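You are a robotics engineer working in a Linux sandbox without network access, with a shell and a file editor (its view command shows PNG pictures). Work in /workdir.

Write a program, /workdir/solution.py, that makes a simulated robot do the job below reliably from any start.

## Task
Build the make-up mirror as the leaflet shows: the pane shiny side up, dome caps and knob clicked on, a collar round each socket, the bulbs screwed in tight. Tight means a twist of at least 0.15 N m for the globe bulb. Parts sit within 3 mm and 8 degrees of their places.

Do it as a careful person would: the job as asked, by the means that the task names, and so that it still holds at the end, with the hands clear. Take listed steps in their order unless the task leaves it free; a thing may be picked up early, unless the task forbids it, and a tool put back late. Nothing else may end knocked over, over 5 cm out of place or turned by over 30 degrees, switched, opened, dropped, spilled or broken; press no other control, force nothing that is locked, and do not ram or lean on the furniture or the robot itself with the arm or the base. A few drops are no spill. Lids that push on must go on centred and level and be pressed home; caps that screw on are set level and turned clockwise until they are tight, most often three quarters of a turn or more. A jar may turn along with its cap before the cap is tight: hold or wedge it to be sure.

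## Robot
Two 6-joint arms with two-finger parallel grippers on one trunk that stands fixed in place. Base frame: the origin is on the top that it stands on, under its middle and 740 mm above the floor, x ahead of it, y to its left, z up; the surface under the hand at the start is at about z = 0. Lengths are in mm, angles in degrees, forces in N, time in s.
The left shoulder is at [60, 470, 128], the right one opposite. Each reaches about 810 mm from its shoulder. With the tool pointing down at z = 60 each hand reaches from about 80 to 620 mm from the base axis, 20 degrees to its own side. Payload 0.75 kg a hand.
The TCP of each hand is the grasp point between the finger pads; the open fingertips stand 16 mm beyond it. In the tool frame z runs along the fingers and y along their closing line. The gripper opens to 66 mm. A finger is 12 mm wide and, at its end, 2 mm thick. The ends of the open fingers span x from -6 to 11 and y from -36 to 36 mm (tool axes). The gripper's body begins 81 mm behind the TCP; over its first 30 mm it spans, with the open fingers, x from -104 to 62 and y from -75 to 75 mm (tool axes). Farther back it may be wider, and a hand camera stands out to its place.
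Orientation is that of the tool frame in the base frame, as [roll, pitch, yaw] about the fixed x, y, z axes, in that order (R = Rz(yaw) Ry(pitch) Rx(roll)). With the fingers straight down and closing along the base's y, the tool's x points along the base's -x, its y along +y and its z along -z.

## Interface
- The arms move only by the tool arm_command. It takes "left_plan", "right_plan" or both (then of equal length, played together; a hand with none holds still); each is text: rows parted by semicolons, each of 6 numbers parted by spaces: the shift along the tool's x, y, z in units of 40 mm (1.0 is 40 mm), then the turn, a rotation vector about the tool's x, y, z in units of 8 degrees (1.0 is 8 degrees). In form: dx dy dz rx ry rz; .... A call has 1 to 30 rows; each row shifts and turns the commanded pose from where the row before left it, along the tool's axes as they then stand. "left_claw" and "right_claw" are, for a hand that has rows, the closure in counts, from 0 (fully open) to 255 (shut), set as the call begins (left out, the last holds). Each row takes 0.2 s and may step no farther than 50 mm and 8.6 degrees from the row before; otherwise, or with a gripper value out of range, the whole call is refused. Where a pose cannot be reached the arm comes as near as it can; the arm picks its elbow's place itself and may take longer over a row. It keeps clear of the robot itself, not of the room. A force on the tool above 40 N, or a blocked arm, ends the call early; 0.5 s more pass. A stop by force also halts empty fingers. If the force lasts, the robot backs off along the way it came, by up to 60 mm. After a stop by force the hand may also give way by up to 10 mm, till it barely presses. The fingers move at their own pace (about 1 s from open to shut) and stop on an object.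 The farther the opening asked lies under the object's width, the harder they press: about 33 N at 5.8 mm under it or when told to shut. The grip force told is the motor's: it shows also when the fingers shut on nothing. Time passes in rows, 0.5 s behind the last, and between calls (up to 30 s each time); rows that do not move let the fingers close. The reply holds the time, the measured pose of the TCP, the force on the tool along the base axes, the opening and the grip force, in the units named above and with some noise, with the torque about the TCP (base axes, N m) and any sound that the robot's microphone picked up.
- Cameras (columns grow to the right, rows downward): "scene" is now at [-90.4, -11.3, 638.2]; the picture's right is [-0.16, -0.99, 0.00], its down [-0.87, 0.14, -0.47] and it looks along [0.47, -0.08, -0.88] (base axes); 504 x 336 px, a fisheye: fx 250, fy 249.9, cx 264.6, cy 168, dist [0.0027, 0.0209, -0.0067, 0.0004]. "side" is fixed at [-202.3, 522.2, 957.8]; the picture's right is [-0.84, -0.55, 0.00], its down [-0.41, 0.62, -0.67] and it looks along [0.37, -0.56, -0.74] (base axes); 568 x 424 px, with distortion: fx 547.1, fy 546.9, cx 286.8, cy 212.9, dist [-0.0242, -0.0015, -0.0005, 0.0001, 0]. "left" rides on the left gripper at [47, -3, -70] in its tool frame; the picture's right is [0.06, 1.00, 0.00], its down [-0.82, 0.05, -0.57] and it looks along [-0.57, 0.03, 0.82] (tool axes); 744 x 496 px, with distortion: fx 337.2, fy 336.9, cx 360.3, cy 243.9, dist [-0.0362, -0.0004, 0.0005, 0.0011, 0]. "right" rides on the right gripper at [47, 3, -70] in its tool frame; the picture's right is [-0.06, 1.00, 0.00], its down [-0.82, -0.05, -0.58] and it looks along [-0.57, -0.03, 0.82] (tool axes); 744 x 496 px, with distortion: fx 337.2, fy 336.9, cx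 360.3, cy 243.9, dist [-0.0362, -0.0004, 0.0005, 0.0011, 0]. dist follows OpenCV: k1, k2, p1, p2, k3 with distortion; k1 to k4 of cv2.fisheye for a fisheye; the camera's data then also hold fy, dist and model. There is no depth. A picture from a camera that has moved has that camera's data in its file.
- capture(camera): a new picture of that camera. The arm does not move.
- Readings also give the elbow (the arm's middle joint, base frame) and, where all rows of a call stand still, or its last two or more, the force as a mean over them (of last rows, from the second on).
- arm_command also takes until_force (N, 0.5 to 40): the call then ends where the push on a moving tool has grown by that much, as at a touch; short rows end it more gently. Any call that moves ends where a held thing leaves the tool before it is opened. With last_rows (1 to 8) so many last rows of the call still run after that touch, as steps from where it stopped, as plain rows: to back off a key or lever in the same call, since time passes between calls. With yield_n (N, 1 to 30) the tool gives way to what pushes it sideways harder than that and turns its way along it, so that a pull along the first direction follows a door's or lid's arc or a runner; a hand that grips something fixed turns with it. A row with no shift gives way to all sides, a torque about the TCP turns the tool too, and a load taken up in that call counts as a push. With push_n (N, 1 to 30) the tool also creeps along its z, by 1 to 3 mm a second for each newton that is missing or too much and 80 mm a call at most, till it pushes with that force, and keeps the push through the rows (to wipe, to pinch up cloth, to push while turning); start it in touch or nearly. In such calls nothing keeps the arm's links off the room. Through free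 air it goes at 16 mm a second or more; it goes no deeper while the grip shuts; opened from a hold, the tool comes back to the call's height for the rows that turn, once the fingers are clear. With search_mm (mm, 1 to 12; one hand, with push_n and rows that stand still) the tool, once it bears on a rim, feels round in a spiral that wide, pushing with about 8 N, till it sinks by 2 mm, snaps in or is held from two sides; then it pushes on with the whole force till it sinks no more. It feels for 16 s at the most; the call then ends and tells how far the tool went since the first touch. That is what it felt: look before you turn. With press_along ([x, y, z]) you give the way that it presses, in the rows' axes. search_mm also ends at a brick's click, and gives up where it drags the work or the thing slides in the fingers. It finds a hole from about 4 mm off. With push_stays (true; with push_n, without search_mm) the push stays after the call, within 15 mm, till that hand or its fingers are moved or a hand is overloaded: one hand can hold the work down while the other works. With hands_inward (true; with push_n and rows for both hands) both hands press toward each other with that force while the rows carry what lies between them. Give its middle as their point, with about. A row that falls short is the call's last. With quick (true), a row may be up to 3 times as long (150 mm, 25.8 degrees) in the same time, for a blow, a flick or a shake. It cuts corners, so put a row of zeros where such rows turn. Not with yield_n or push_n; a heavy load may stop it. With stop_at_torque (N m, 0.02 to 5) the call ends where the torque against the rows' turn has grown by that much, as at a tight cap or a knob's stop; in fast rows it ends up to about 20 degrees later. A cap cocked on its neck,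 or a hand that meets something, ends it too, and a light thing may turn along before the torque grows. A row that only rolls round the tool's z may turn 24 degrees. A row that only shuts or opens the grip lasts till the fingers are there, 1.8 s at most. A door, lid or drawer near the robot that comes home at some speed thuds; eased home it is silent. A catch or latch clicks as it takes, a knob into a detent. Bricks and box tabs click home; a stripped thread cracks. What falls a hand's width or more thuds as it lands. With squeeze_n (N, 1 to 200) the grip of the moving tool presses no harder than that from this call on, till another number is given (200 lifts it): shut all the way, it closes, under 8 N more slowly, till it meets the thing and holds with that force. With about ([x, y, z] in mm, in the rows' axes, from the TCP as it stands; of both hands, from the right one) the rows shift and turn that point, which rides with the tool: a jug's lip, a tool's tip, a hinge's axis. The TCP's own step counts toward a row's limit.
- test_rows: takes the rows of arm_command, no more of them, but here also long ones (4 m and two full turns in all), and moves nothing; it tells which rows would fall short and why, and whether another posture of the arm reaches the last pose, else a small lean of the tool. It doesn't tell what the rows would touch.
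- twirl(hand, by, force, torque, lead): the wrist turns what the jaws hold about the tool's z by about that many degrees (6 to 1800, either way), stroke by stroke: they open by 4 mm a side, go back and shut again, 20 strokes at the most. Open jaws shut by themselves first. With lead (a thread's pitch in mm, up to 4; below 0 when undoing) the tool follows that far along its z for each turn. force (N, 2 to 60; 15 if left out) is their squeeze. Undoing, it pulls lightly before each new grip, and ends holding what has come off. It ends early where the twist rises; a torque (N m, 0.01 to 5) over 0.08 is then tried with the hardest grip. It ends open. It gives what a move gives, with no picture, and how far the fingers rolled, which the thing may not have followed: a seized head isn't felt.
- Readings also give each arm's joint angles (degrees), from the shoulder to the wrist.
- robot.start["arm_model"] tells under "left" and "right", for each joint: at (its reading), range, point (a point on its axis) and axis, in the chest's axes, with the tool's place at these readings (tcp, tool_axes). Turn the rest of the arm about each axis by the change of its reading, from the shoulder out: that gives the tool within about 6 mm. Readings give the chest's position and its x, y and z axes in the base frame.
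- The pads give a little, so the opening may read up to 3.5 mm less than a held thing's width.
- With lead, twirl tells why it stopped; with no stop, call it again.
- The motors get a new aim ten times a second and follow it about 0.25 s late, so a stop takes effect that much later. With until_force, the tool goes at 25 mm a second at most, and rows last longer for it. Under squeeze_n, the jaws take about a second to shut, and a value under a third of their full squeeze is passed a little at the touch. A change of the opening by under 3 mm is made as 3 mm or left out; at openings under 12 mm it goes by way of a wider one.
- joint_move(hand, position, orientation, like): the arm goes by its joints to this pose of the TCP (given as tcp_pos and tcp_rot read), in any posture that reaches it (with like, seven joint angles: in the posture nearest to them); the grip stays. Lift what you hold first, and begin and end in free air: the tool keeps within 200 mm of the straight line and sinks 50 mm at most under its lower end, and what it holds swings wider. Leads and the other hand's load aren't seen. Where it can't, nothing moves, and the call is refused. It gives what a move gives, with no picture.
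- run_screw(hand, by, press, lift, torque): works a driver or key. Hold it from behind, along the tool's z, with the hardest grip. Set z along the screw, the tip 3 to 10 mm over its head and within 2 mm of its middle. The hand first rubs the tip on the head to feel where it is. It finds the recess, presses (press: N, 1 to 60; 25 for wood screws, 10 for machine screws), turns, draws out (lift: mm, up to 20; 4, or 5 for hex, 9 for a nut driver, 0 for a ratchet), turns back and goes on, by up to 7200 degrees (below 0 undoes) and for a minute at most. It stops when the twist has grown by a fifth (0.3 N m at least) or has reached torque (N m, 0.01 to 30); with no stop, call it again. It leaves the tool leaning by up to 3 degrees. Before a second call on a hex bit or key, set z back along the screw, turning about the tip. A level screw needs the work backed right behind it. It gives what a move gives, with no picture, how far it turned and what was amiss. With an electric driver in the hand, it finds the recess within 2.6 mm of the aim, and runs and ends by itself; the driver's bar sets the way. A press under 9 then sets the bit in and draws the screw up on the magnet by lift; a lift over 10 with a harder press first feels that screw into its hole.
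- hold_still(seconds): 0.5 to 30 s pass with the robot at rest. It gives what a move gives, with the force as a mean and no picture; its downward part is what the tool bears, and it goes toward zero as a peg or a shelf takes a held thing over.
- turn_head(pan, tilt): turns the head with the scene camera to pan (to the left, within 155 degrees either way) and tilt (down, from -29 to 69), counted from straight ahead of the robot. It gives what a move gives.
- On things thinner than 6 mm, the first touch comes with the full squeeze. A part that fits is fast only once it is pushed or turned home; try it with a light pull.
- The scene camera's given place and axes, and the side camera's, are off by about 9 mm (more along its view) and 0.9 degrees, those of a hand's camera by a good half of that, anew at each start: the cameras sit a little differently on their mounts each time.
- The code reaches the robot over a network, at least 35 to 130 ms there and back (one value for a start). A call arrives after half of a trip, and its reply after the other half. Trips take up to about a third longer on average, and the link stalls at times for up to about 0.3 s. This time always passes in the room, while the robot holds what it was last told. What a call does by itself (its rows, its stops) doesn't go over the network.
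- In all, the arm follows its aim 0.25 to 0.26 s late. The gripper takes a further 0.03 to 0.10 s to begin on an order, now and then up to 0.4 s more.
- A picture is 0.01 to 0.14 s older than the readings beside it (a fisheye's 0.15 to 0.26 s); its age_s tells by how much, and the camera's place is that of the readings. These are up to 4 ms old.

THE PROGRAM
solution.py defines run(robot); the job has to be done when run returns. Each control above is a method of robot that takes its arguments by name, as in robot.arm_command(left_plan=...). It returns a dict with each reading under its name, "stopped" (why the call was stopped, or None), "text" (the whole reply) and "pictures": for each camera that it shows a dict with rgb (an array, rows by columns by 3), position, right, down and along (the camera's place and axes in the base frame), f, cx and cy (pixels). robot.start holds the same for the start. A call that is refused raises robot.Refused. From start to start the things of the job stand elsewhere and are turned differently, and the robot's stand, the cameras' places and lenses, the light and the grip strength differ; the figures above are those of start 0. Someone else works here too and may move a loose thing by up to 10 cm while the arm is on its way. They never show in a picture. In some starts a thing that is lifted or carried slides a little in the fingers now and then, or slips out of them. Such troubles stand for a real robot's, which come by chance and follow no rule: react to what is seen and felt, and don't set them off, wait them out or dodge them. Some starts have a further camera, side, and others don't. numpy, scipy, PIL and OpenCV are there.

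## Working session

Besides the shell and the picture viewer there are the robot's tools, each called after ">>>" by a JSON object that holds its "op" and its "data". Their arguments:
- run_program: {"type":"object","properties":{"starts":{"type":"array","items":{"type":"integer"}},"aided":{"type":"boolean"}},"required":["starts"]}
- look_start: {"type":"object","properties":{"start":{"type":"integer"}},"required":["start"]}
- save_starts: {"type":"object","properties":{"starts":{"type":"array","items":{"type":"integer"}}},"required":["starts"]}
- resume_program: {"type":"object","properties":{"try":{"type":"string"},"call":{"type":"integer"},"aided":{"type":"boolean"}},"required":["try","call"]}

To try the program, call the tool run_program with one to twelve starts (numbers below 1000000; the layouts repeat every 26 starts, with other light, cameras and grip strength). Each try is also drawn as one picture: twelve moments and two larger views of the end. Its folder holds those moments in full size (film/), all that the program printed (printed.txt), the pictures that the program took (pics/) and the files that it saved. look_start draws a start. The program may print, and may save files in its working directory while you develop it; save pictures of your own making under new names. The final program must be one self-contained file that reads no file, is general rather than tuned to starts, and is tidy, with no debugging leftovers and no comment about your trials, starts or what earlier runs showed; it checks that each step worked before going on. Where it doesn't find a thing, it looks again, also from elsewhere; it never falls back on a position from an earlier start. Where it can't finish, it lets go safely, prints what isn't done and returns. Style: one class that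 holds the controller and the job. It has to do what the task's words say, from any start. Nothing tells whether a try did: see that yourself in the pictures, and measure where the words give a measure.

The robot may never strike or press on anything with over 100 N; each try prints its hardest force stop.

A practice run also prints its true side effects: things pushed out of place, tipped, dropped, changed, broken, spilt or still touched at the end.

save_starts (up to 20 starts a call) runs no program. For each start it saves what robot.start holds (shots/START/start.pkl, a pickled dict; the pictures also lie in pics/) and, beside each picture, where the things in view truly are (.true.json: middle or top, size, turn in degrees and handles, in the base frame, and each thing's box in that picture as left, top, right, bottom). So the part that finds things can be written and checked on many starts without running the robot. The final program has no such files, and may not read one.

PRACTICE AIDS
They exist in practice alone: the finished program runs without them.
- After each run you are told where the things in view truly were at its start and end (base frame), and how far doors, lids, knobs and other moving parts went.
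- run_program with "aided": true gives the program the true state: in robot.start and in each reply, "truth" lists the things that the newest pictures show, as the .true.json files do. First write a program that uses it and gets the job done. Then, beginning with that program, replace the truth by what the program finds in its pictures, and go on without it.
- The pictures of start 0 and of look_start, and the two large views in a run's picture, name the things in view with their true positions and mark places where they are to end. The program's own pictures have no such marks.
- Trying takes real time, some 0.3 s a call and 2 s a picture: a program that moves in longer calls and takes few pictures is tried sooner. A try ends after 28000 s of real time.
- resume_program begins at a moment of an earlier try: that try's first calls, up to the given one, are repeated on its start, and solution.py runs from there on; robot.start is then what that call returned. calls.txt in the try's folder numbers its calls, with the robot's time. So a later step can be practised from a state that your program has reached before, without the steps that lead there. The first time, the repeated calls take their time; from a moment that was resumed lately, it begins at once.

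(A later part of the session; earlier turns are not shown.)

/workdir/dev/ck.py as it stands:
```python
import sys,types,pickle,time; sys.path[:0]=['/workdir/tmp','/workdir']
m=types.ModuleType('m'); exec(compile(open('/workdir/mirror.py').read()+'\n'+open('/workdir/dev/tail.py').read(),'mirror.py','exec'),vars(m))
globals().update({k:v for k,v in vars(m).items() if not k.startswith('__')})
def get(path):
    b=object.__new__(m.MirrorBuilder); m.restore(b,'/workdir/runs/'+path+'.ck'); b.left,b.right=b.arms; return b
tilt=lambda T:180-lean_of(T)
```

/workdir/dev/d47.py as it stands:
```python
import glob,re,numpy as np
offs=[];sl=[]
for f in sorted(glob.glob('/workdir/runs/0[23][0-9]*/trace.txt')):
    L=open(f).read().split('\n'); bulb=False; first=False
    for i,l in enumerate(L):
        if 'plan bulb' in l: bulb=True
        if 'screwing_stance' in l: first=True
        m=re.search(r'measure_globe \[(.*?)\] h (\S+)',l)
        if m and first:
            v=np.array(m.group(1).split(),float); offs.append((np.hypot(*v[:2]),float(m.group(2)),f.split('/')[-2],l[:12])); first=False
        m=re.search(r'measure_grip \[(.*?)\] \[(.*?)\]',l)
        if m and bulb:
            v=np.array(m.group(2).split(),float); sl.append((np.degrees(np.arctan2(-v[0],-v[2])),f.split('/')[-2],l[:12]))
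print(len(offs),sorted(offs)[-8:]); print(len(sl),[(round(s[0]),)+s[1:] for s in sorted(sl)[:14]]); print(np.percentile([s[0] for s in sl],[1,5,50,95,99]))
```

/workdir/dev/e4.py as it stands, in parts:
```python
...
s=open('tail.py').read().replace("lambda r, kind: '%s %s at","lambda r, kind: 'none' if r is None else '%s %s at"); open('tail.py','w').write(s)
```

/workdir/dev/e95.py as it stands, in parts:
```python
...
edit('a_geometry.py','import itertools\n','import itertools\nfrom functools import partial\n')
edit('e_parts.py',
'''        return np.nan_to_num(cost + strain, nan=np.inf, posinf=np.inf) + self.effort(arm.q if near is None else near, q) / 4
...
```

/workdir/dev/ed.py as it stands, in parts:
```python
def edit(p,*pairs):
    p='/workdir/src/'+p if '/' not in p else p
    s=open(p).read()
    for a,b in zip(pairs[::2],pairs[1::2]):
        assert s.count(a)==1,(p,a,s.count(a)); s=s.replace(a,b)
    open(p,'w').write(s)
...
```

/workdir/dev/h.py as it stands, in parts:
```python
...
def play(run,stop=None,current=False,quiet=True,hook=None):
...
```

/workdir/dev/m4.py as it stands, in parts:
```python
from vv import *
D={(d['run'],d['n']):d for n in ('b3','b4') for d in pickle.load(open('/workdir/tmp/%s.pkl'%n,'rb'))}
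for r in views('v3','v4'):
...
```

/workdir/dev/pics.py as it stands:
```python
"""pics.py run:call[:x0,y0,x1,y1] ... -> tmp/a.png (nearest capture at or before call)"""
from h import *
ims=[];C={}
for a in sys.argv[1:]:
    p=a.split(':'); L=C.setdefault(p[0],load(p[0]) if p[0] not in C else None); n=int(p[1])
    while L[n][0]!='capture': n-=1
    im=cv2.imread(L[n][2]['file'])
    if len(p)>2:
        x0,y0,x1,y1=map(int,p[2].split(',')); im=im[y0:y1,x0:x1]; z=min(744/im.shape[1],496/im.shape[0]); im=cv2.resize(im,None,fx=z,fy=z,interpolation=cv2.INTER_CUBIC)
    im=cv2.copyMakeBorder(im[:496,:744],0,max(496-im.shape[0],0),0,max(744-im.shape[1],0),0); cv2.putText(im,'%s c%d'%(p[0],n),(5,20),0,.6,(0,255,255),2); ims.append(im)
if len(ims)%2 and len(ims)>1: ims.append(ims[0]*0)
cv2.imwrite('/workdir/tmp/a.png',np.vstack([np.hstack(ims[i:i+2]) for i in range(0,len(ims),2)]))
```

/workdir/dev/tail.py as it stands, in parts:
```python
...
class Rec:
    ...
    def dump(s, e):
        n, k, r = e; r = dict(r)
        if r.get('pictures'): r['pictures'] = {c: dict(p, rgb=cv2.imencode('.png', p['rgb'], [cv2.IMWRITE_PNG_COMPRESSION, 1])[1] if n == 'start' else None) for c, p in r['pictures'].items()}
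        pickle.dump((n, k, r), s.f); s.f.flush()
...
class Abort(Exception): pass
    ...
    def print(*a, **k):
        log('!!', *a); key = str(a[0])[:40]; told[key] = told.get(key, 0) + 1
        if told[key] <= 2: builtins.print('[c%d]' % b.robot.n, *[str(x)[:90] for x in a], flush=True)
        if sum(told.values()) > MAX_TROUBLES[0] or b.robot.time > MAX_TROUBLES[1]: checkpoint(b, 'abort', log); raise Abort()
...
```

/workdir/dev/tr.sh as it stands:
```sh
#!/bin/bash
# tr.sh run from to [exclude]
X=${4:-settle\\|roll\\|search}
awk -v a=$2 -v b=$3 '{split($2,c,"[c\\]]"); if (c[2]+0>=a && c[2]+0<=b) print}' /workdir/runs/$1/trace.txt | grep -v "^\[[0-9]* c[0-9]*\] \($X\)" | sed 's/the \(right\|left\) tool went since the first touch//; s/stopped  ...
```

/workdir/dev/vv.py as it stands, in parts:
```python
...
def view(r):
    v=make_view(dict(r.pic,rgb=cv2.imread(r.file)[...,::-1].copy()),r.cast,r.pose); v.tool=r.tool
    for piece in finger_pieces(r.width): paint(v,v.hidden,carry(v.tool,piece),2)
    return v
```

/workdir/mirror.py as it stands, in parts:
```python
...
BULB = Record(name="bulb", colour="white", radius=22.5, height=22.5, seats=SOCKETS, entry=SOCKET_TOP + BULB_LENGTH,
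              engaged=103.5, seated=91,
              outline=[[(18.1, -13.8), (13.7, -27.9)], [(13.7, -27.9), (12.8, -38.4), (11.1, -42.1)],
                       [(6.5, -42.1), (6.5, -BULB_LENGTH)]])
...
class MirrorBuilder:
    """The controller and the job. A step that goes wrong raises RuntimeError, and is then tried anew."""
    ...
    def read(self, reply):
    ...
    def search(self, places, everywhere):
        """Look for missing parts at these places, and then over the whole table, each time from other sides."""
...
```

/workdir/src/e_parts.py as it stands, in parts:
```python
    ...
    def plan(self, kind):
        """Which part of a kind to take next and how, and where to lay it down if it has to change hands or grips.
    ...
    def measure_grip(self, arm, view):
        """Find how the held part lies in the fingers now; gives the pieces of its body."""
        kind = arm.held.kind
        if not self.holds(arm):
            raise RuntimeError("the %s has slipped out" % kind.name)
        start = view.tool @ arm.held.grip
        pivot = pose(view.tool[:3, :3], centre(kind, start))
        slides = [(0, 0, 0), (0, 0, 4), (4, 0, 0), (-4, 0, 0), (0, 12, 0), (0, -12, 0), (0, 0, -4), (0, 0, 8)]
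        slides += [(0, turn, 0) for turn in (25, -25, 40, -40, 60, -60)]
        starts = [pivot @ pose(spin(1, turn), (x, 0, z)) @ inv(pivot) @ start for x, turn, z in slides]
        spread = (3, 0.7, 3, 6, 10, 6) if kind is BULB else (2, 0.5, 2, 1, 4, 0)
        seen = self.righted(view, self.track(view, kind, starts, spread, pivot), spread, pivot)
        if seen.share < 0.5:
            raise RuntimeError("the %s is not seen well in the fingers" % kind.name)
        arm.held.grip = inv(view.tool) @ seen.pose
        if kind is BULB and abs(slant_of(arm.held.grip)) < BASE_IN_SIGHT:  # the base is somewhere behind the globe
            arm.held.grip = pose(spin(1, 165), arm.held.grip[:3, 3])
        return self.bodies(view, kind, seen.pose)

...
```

View /workdir/tmp/a.png

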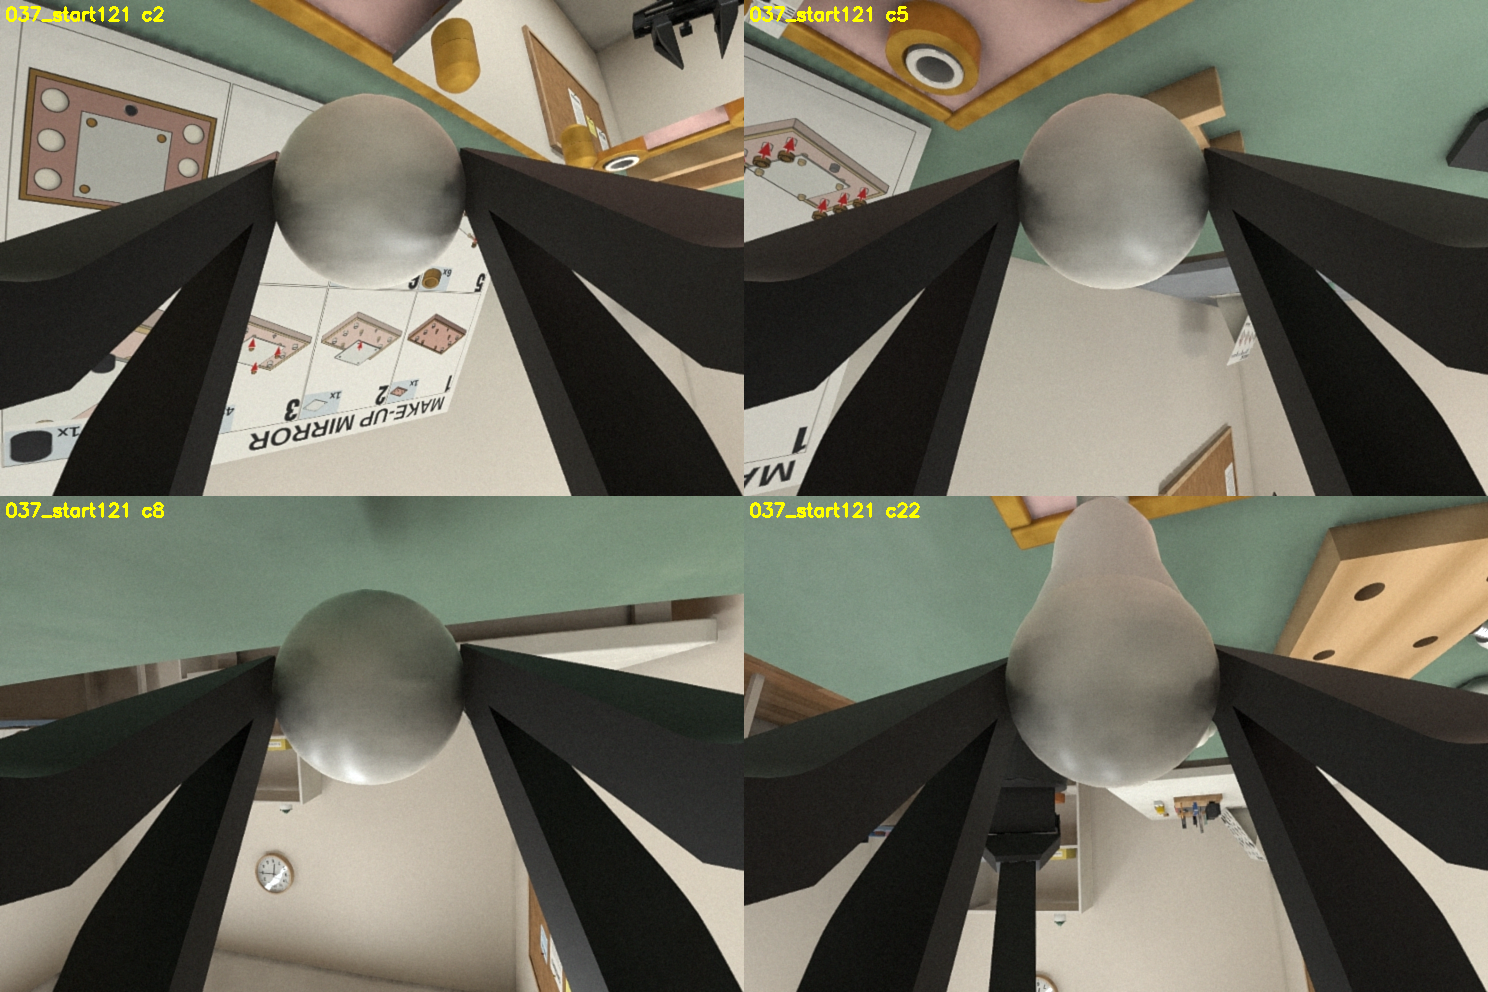

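```bash
cd /workdir/dev; python - <<'E'
from ed import *
edit('e_parts.py','''        slides += [(0, turn, 0) for turn in (25, -25, 40, -40, 60, -60)]
''','''        slides += [(x, turn, z) for x, z in ((0, 0), (-4, 5), (4, 5)) for turn in (25, -25, 40, -40, 60, -60)]
''')
E
cd ..; python build.py res; cd dev; cat > d49.py <<'E'
from h import *
import ck,time
m=ck.m
def hook(old,box):
    f=old.MirrorBuilder.measure_grip
    def g(s,arm,view):
        before=arm.held.grip.copy(); k=arm.held.kind
        b=object.__new__(m.MirrorBuilder); vars(b).update(vars(s))
        a=m.Record(**vars(arm)); a.held=m.Record(kind=next(x for x in m.KINDS if x.name==k.name),grip=before)
        t=time.time()
        try: b.measure_grip(a,view); new=a.held.grip
        except RuntimeError as e: new=None
        t=time.time()-t
        try: r=f(s,arm,view)
        except RuntimeError:
            print(run,view.n,k.name,'old failed; new',None if new is None else (new[:3,3],new[:3,2]),file=sys.__stdout__); raise
        box.count=getattr(box,'count',0)+1
        if new is None or norm((new-arm.held.grip)[:3,3])>.3 or norm((new-arm.held.grip)[:3,2])>.015:
            print(run,view.n,k.name,arm.held.grip[:3,3],arm.held.grip[:3,2],'->',None if new is None else (new[:3,3],new[:3,2]),round(t,1),file=sys.__stdout__)
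        return r
    old.MirrorBuilder.measure_grip=g
for run in sys.argv[1:]:
    box=play(run,hook=hook); print(run,box.count,flush=True)
E
export OMP_NUM_THREADS=1; (cd /workdir/dev; timeout 550 python d49.py 037_start121 034_start12{3,4,5,6,7} 033_start116 > ../tmp/o1.txt 2>&1 &) ; timeout 550 python d49.py 034_start1{28,29,30,31,32,33} 033_start117 > ../tmp/o2.txt 2>&1; sleep 15; cat ../tmp/o1.txt ../tmp/o2.txt
```

```text
037_start121 2 bulb old failed; new (array([-0.66,  0.05, 12.66]), array([ 0.26,  0.  , -0.97]))
037_start121 3
034_start123 21
034_start124 21
034_start125 21
034_start126 20
034_start127 25
033_start116 26
034_start128 22
034_start129 25
034_start130 20
034_start131 22
034_start132 19
034_start133 94 dome cap [ 5.09  0.04 19.06] [-0.01 -0.   -1.  ] -> (array([-1.05, -0.38, 19.28]), array([ 0.87,  0.  , -0.49])) 0.2
034_start133 473 bulb [ 0.79  0.02 12.43] [ 0.03 -0.01 -1.  ] -> (array([ 0.79,  0.02, 12.43]), array([ 0.26,  0.  , -0.97])) 0.2
034_start133 475 bulb [ 0.77  0.   12.74] [ 0.03 -0.01 -1.  ] -> (array([ 0.77,  0.  , 12.74]), array([ 0.26,  0.  , -0.97])) 0.0
034_start133 22
033_start117 26
```

```bash
cd /workdir/dev; W=150 ./tr.sh 034_start133 86 125;  W=150 ./tr.sh 034_start133 465 500; python pics.py 034_start133:94:250,40,490,200 034_start133:96:250,40,490,200 034_start133:473 034_start133:475; sed -i "s/sorted(sl)\[:14\]/sorted(sl) if -25<s[0]<22/" d47.py; python d47.py | sed -n 2p
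```

```text
[c86] measure_frame [303.76 73.09 0.06] -89.30
[c86] inspect_pane DONE
[c86] checkpoint step2
[c86] plan dome cap left at [452. 515. 0.] lean 0 tilt 0 cost 1.2 
[c92] pick True w 16.5
[c94] track n 30 share 0.79 z 84.7 lean 0.5
[c94] measure_grip [ 5.09 0.04 19.06] [-0.01 -0. -1. ]
[c94] measure_frame [304.29 73.09 0.04] -89.26
[c101] press 3 [ 0.2 -0.1 54.75] F [-0.22 -0.02 5.34] w 16.5 
[c103] click True [-0.11 -0.12 53.35]
[c105] insert DONE seat 1
[c105] plan dome cap left at [207. 386. 0.] lean 0 tilt 8 cost 1.7 
[c111] pick True w 16.8
[c113] track n 38 share 0.97 z 83.9 lean 0.6
[c113] measure_grip [ 1.67 0.06 19.97] [ 0.12 0. -0.99]
[c113] measure_frame [303.91 73.07 0.21] -89.24
[c121] press 3 [ 0.37 -0.42 54.74] F [ 0.28 -0.01 5.99] w 16.8 
[c123] click True [ 0.08 -0.07 53.63]
[c125] insert DONE seat 0
[c125] plan dome cap left at [154. 324. 0.] lean 0 tilt 8 cost 2.0 
[c471] pick True w 43.2
[c473] track n 51 share 0.91 z 123.8 lean 40.1
[c473] measure_grip [ 0.79 0.02 12.43] [ 0.03 -0.01 -1. ]
[c473] measure_frame [303.77 73.71 -0.23] -89.23
[c473] insert DONE seat 5
[c475] track n 51 share 0.89 z 128.8 lean 0.5
[c475] measure_grip [ 0.77 0. 12.74] [ 0.03 -0.01 -1. ]
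[c475] measure_frame [303.79 74.02 0.22] -89.24
[c484] press 3 [ 0.35 0.37 99.93] F [0.08 0.07 6.39] w 43.2 
[c486] insert DONE seat 5
[c486] screwing_stance right seat 5 cost 3.2 -160..160
[c488] measure_frame [303.81 73.82 0.01] -89.28
[c488] measure_globe [ 0.34 0.29 100.35] h 100.4
[c490] measure_frame [303.42 73.97 0.02] -89.18
[c490] measure_globe [ 0.52 0.36 100.27] h 100.3
824 [(-22, '034_start127', '[1053 c586] '), (-2, '034_start133', '[825 c473] m'), (-2, '034_start133', '[828 c475] m'), (-1, '031_start89', '[722 c411] m'), (1, '034_start121', '[709 c408] m'), (3, '034_start121', '[706 c406] m'), (9, '022_start74', '[1123 c638] '), (10, '031_start89', '[726 c413] m'), (10, '031_start89', '[720 c409] m'), (11, '031_start89', '[729 c415] m'), (12, '026_start32', '[1616 c916] '), (15, '034_start129', '[1276 c682] '), (15, '034_start129', '[1278 c684] '), (16, '026_start32', '[1620 c918] '), (17, '020_start61', '[1407 c807] '), (18, '020_start61', '[1405 c805] '), (21, '028_start88', '[1567 c844] ')]
```

View /workdir/tmp/a.png

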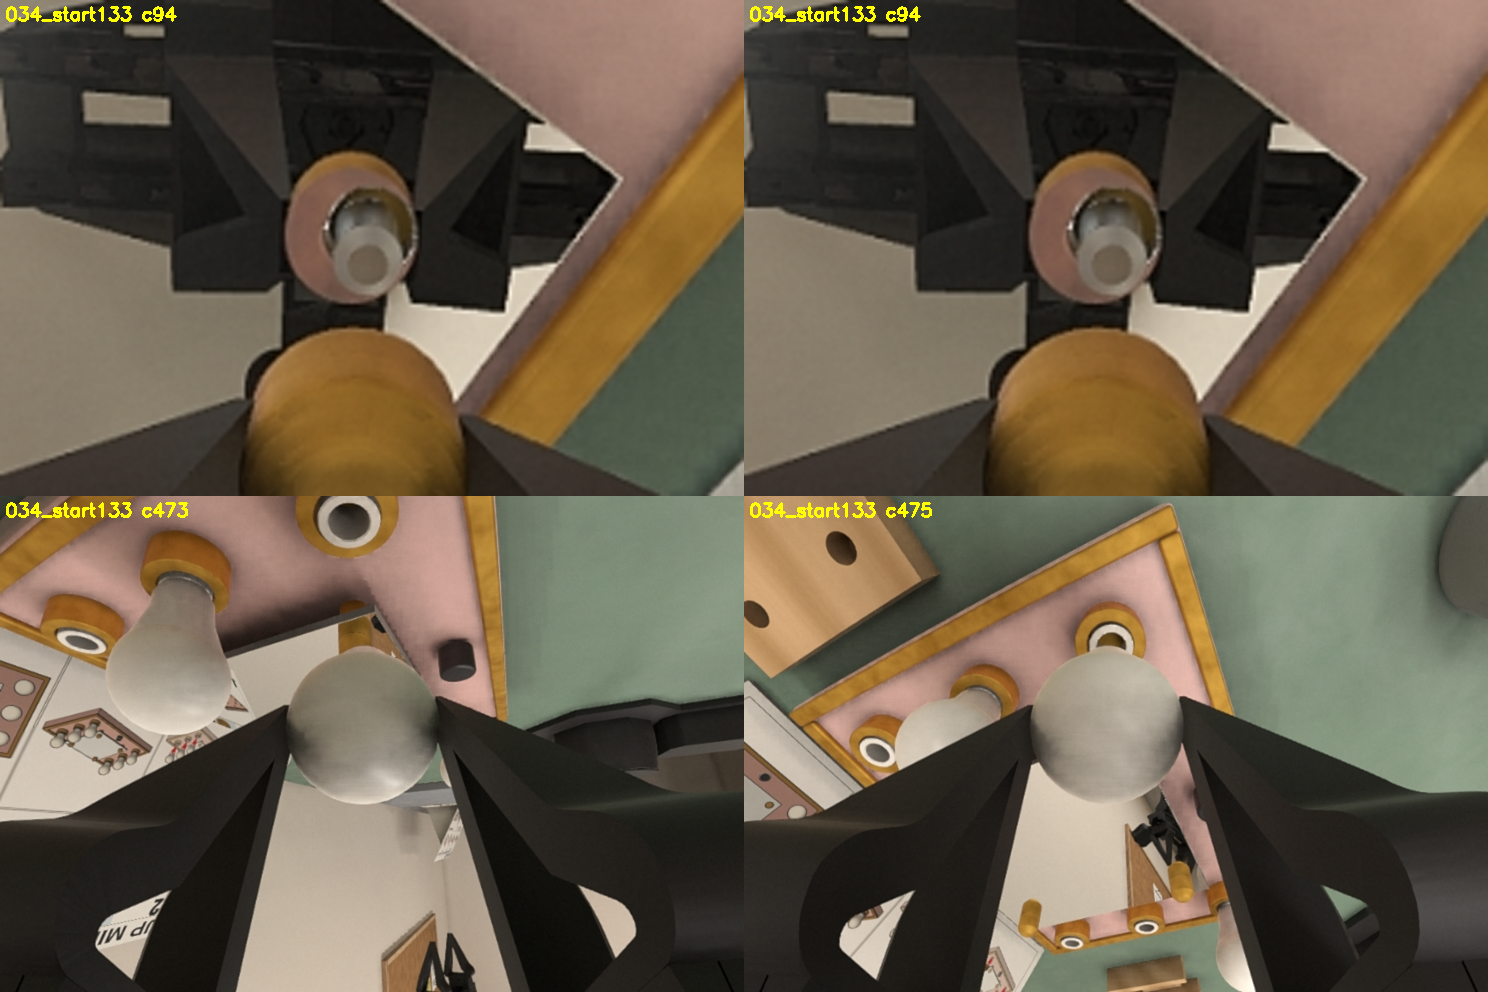

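```bash
cd /workdir/dev; python - <<'E'
from ed import *
edit('e_parts.py','''        slides += [(x, turn, z) for x, z in ((0, 0), (-4, 5), (4, 5)) for turn in (25, -25, 40, -40, 60, -60)]
''','''        drops = [(0, 0)] + [(-4, 5), (4, 5)] * (kind is BULB)
        slides += [(x, turn, z) for x, z in drops for turn in (25, -25, 40, -40, 60, -60)]
''')
E
cd ..; python build.py res; cd dev; cat > d50.py <<'E'
import glob,re,numpy as np
n=0
for f in sorted(glob.glob('/workdir/runs/0[23][0-9]*/trace.txt')):
    L=open(f).read().split('\n'); plan=None
    for i,l in enumerate(L):
        m=re.search(r'plan (dome cap|knob|collar|bulb) \w+ at \[.*?\] lean (\d+) tilt (\d+)',l)
        if m: plan=m; first=True
        m=re.search(r'measure_grip \[(.*?)\] \[(.*?)\]',l)
        if m and plan and first and plan.group(1)!='bulb' and int(plan.group(2))<10:
            first=False; n+=1
            v=np.array(m.group(2).split(),float); s=np.degrees(np.arctan2(v[0],-v[2]))
            if abs(abs(s)-int(plan.group(3)))>15: print(f.split('/')[-2],l[:12],plan.group(1),'tilt',plan.group(3),'->',round(s),m.group(1),L[i-1].split(']')[1][:22],'|',[x.split('] ',1)[1][:28] for x in L[i+1:i+14] if '!!' in x or 'click' in x or 'inspect' in x][:2])
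print(n)
E
python d50.py
```

```text
022_start73 [264 c152] m dome cap tilt 16 -> 48  0.58  0.17 15.97  track n 25 share 0.66 | ['!! the left arm cannot reach']
026_start35 [439 c243] m dome cap tilt 8 -> 38 -1.66  0.44 20.11  track n 29 share 0.67 | []
032_start101 [294 c162] m dome cap tilt 16 -> 41 -2.66  0.25 16.25  track n 31 share 0.79 | []
033_start116 [190 c111] m dome cap tilt 0 -> 62 -0.73  0.09 15.67  track n 32 share 0.84 | ['!! the left arm stays 2 mm o', '!! the left arm stays 2 mm o']
034_start130 [317 c183] m dome cap tilt 40 -> 20 -0.12 -0.57 22.39  track n 34 share 0.83 | []
1176
```

```bash
cd /workdir/dev; for a in "022_start73 146 200" "026_start35 236 275" "032_start101 155 255" "034_start130 176 215" "033_start116 103 112"; do echo == $a; W=110 ./tr.sh $a "settle\\|measure_frame\\|glance\\|search" | head -24; done; python pics.py 033_start116:111:250,40,490,260 032_start101:162:250,40,490,260 026_start35:243:250,40,490,260 022_start73:152:250,40,490,260
```

```text
== 022_start73 146 200
[c150] pick True w 16.5
[c152] track n 25 share 0.66 z 92.2 lean 65.0
[c152] measure_grip [ 0.58 0.17 15.97] [ 0.75 -0. -0.67]
[c152] !! the left arm cannot reach its goal
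[c155] track n 36 share 0.92 z 50.4 lean 91.4
[c155] measure_grip [ 0.95 -0.03 15.32] [ 0.76 -0. -0.65]
[c157] press 1.5 [ 7.47 322.63 13.06] F [ 2.22 -1.06 -0.56] w 16.5 
[c160] plan dome cap left at [431. 479. 0.] lean 0 tilt 0 cost 0.9 
[c166] pick True w 16.8
[c168] track n 37 share 0.95 z 83.4 lean 0.4
[c168] measure_grip [ 5.08 0.03 19.13] [-0. 0. -1.]
[c174] press 3 [ 0.28 -0.06 57.84] F [ 0.44 -0.41 5.43] w 16.8 
[c175] press 4 [-0.23 0.15 53.54] F [ 1.18 -0.55 8.1 ] w 16.8 heard: snap
[c176] click True [-0.23 0.15 53.54]
[c178] insert DONE seat 1
[c178] plan dome cap left at [100. 320. -0.] lean 0 tilt 32 cost 3.7 
[c184] pick True w 16.8
[c187] track n 40 share 1.00 z 83.9 lean 0.6
[c187] measure_grip [-0.83 0.13 19.62] [ 0.53 0. -0.85]
[c199] press 3 [ 0.63 -0.68 53.76] F [-1.54 1.15 6.54] w 16.8 
== 026_start35 236 275
[c237] track n 61 share 1.00 z 5.7 lean 8.4
[c241] pick True w 17.0
[c243] track n 29 share 0.67 z 83.3 lean 21.7
[c243] measure_grip [-1.66 0.44 20.11] [ 0.62 -0. -0.79]
[c243] insert DONE seat 1
[c245] track n 35 share 0.85 z 80.4 lean 38.9
[c245] measure_grip [-2.54 0.26 19.38] [ 0.97 -0. -0.23]
[c245] insert DONE seat 3
[c247] track n 33 share 0.82 z 48.1 lean 89.3
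[c247] measure_grip [-2.95 0.28 20.18] [ 0.97 -0. -0.24]
[c250] press 1.5 [ 85.6 355.49 15.58] F [-0.99 -0.02 1.53] w 17.0 
[c253] plan dome cap left at [533. 406. 17.] lean 180 tilt 48 cost 12.8 relay [370. 580. 9.]
[c255] track n 57 share 0.89 z 16.5 lean 179.2
[c259] pick True w 16.8
[c261] track n 31 share 0.89 z 51.1 lean 88.4
[c261] measure_grip [0.12 0.12 6.63] [ 0.77 -0. 0.64]
[c264] press 1.5 [-73.28 533.81 14.01] F [ 3.74 -0.86 0.89] w 16.8 
[c269] plan dome cap left at [373. 579. 9.] lean 90 tilt 48 cost 5.3 
[c271] track n 55 share 0.89 z 9.9 lean 90.1
[c275] pick True w 16.8
== 032_start101 155 255
[c159] pick True w 16.5
[c162] track n 31 share 0.79 z 85.8 lean 24.5
[c162] measure_grip [-2.66 0.25 16.25] [ 0.66 0. -0.75]
[c162] insert DONE seat 3
[c164] track n 32 share 0.84 z 80.6 lean 2.7
[c164] measure_grip [-0.65 0.09 16.02] [ 0.62 -0. -0.79]
[c175] press 3 [ 0.22 -0.92 64.9 ] F [-2.73 2.83 7.54] w 16.5 
[c186] press 3 [ 0.99 -1.52 64.72] F [-1.44 0.96 7.38] w 16.5 
[c197] press 3 [-0.73 -0.33 63.57] F [-1.9 1.66 7.35] w 16.5 
[c208] press 3 [-0.86 0.82 61.93] F [-0.25 -1.13 6.56] w 16.5 
[c218] press 3 [ 0.65 -2.63 64.71] F [-3.09 4.16 7.01] w 16.5 
[c223] press 3 [ 2.66 0.14 64.72] F [-1.96 1.84 6.98] w 16.5 
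[c227] press 3 [ 0.05 0.21 63.57] F [ 0.19 -0.71 7.42] w 16.5 
[c236] press 3 [-0.48 -0.36 63.48] F [-1.31 0.78 7.59] w 16.5 
[c245] press 3 [ 1.74 -2.17 64.75] F [-1.24 1.3 7.27] w 16.5 
[c246] press 4 {'search_mm': 4} [-0.04 -0.49 56.08] F [ 1.02 -1.48 7.34] w 16.5 : [-1.8, 1.7, -8.8] 5 (left ha
[c253] click False [-1.09 0.34 54.7 ]
== 034_start130 176 215
[c181] pick True w 16.6
[c183] track n 34 share 0.83 z 80.0 lean 20.2
[c183] measure_grip [-0.12 -0.57 22.39] [ 0.34 0. -0.94]
[c183] insert DONE seat 3
[c185] track n 34 share 0.85 z 85.3 lean 2.6
[c185] measure_grip [ 0.25 -0.57 21.38] [ 0.37 -0. -0.93]
[c189] press 3 [-0.46 0.33 60.39] F [ 0.43 -0.23 6.6 ] w 16.6 
[c196] press 3 [ 0.18 0.78 60.47] F [3.6 1.38 6.75] w 16.6 
[c200] press 3 [ 0.26 0.67 60.46] F [10.92 5.36 6.23] w 16.6 
[c208] press 3 [ 0.23 0.24 60.69] F [4.98 2.3 7.16] w 16.6 
[c215] press 3 [-0.19 2.2 60.07] F [1.3 0.28 6.76] w 16.6 
== 033_start116 103 112
[c103] inspect_pane DONE
[c103] checkpoint step2
[c103] plan dome cap left at [490. 329. -0.] lean 0 tilt 0 cost 1.0 
[c109] pick True w 16.8
[c111] track n 32 share 0.84 z 89.1 lean 62.8
[c111] measure_grip [-0.73 0.09 15.67] [ 0.89 -0. -0.47]
[c111] insert DONE seat 1
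```

View /workdir/tmp/a.png

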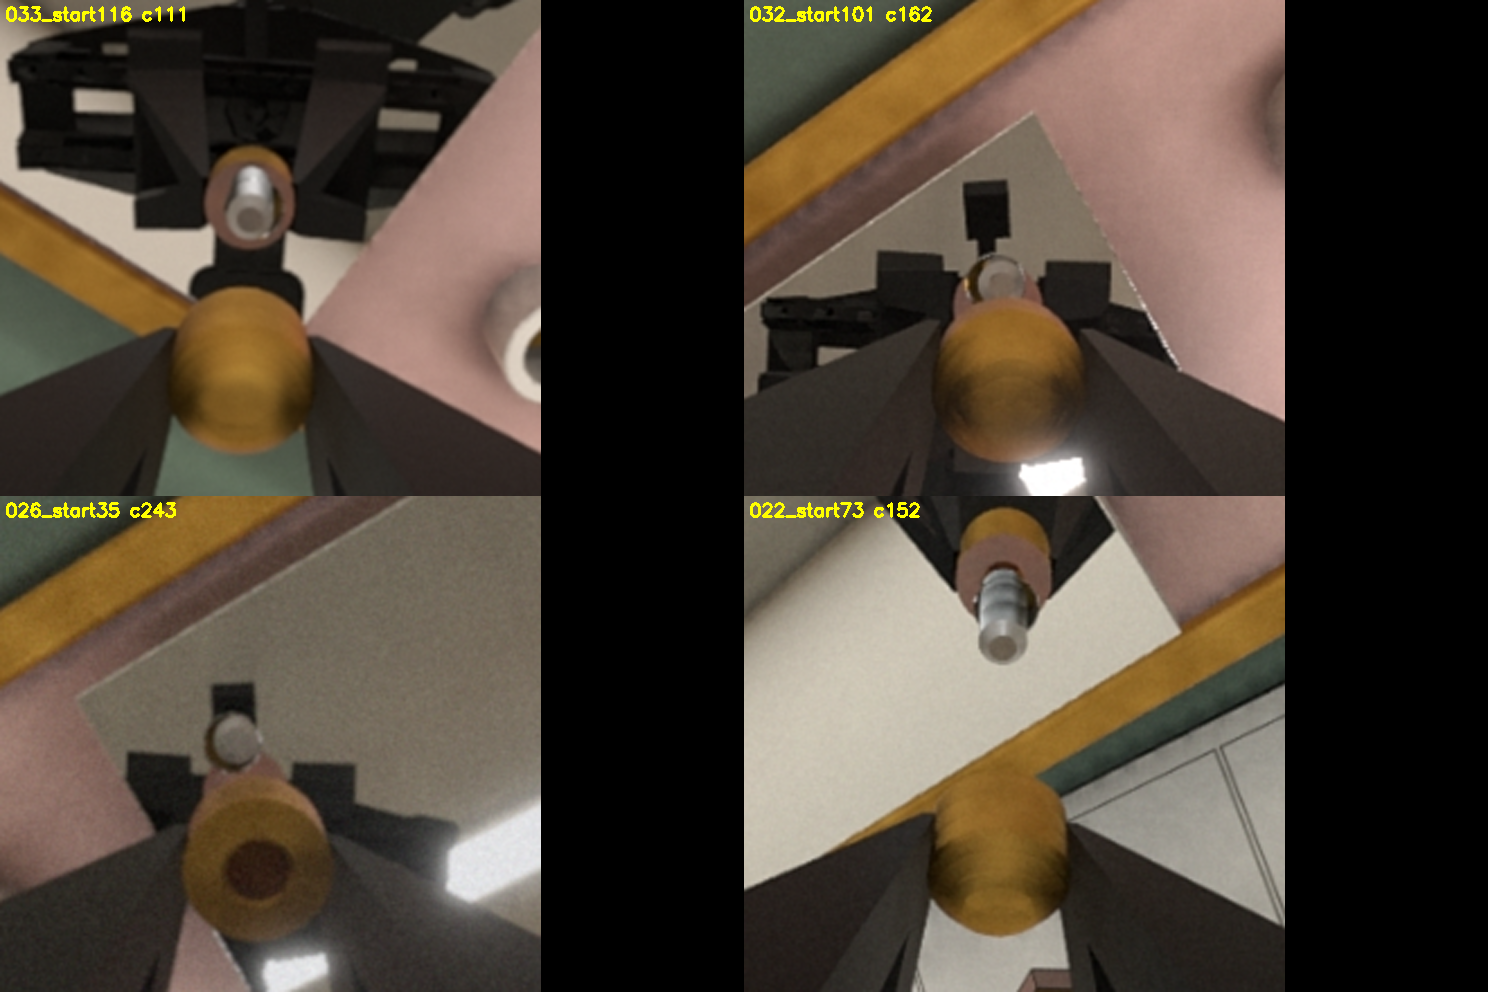

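```bash
cd /workdir/dev; cat > d51.py <<'E'
"""collect all in-hand views of small parts with the grip before/after"""
from h import *
import os
out=[]
def hook(old,box):
    f=old.MirrorBuilder.measure_grip
    def g(s,arm,view):
        k=arm.held.kind; e=dict(run=run,n=view.n,file=view.file,kind=k.name,before=arm.held.grip.copy(),after=None,tool=view.tool,pose=view.pose,width=arm.width,cast=s.casts[arm.name],pic={x:y for x,y in box.R.last['pictures'][arm.name].items() if x!='rgb'},first=arm.held.tries<=1 and not hasattr(arm.held,'seen'))
        arm.held.seen=1; out.append(e)
        r=f(s,arm,view); e['after']=arm.held.grip.copy(); return r
    old.MirrorBuilder.measure_grip=g
for run in sys.argv[2:]:
    try: play(run,hook=hook)
    except Exception as ex: print(run,repr(ex))
    pickle.dump(out,open('/workdir/tmp/%s.pkl'%sys.argv[1],'wb'))
E
export OMP_NUM_THREADS=1; (timeout 570 python d51.py g1 033_start{116,70,148,174,112,113,114,115,117,118,119,120} > ../tmp/o1.txt 2>&1 &) ; timeout 570 python d51.py g2 032_start101 034_start1{30,21,23,24,25,26,27,28,29,31,32,33} > ../tmp/o2.txt 2>&1; cat ../tmp/o1.txt ../tmp/o2.txt; sed -n 1,62p ../src/b_vision.py
```

```text
# ---- Pictures ----

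def ramp(value, start, end):
    return np.clip((value - start) / (end - start), 0, 1)


def colours(picture):
    """The smoothed picture, its brightness, and how red and how yellow it is."""
    image = cv2.GaussianBlur(picture["rgb"].astype(np.float32), (0, 0), 0.7) + 6
    r, g, b = cv2.split(image)
    return image, (r + g + b) / 3, np.log(r / g), np.log(g / b)


def colour_cast(picture):
    """How far a camera's colours are off, judged by the green table."""
    _, light, red, yellow = colours(picture)
    lit = light > 80
    table = lit & (red < np.percentile(red[lit], 8) + 0.04)
    return float(np.median(red[table])) + 0.145, float(np.median(yellow[table])) - 0.16


def camera_pose(picture):
    u, _, v = np.linalg.svd(np.array([picture["right"], picture["down"], picture["along"]]).T)
    return pose(u @ v, picture["position"])


def make_view(picture, cast, camera):
    """A picture with its lens, its pose and a soft mask for each colour of the job."""
    image, light, red, yellow = colours(picture)
    red, yellow = red - cast[0], yellow - cast[1]
    lit = ramp(light, 50, 70)
    green, pink = ramp(red, -0.04, -0.12), ramp(red, 0.09, 0.15) * ramp(yellow, 0.24, 0.16) * lit
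    known = (green * lit * (yellow < 0.26) + pink)[::4, ::4] > 0.8
    light = light / (np.median((light / (1 + 0.55 * pink))[::4, ::4][known]) if known.sum() > 200 else 140)
    plain = (1 - green - pink) * ramp(red, 0.24, 0.14) * ramp(yellow, 0.6, 0.4)
    masks = dict(green=green, pink=pink, plain=plain, gold=ramp(yellow, 0.4, 0.8) * ramp(red, -0.1, 0.05),
                 wood=ramp(yellow, 0.2, 0.3) * ramp(yellow, 0.8, 0.6) * ramp(red, 0.08, 0.18),
                 white=plain * ramp(light, 0.65, 1.05), bright=np.minimum(light, 2),
                 dark=np.maximum(ramp(light, 0.55, 0.3), ramp(light, 0.85, 0.55) * plain))
    return Record(image=image, masks=masks, pose=camera, hidden=np.zeros(light.shape, np.uint8),
                  focal=np.array([picture["f"], picture["fy"]]), centre=np.array([picture["cx"], picture["cy"]]),
                  lens=np.array(picture["dist"], float), fisheye=picture["model"] == "fisheye")


def pixels(view, points):
    """Where points in the camera's axes are seen."""
    k = view.lens
    if view.fisheye:
        radius = norm(points[..., :2], axis=-1) + 1e-9
        angle = np.arctan2(radius, points[..., 2])
        bent = angle * np.polyval([k[3], k[2], k[1], k[0], 1], angle ** 2)
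        return points[..., :2] * (bent / radius)[..., None] * view.focal + view.centre
    xy = points[..., :2] / np.maximum(points[..., 2:], 1)
    x, y = xy[..., 0], xy[..., 1]
    r2 = np.minimum(x * x + y * y, 4)
    gain = 1 + r2 * (k[0] + r2 * (k[1] + r2 * k[4])) + np.clip(2 * k[2] * y + 2 * k[3] * x, -0.1, 0.1)
    return (xy * gain[..., None] + r2[..., None] * (k[3], k[2])) * view.focal + view.centre


def project(view, points, M=np.eye(4)):
    return pixels(view, carry(inv(view.pose) @ M, points))
```

```bash
cd /workdir; ls; wc -l src/*; cat build.py; awk 'length>120' src/*.py | head
```

```text
build.py
dev
exp
mirror.py
pics
runs
shots
solution.py
src
src_v1
src_v2
src_v3
src_v4
src_v5
start0
tmp
   368 src/a_geometry.py
   345 src/b_vision.py
   311 src/c_motion.py
   403 src/d_seeing.py
   515 src/e_parts.py
   113 src/f_bulbs.py
   203 src/g_pane.py
   130 src/z_job.py
  2388 total
import sys,glob
s=''.join(open(f).read() for f in sorted(glob.glob('/workdir/src/*.py')))
open('/workdir/mirror.py','w').write(s)
if sys.argv[1]!='final':
    s+='\n\n'+open('/workdir/dev/tail.py').read()+'\n'+open('/workdir/exp/%s.py'%sys.argv[1]).read()
open('/workdir/solution.py','w').write(s)
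```

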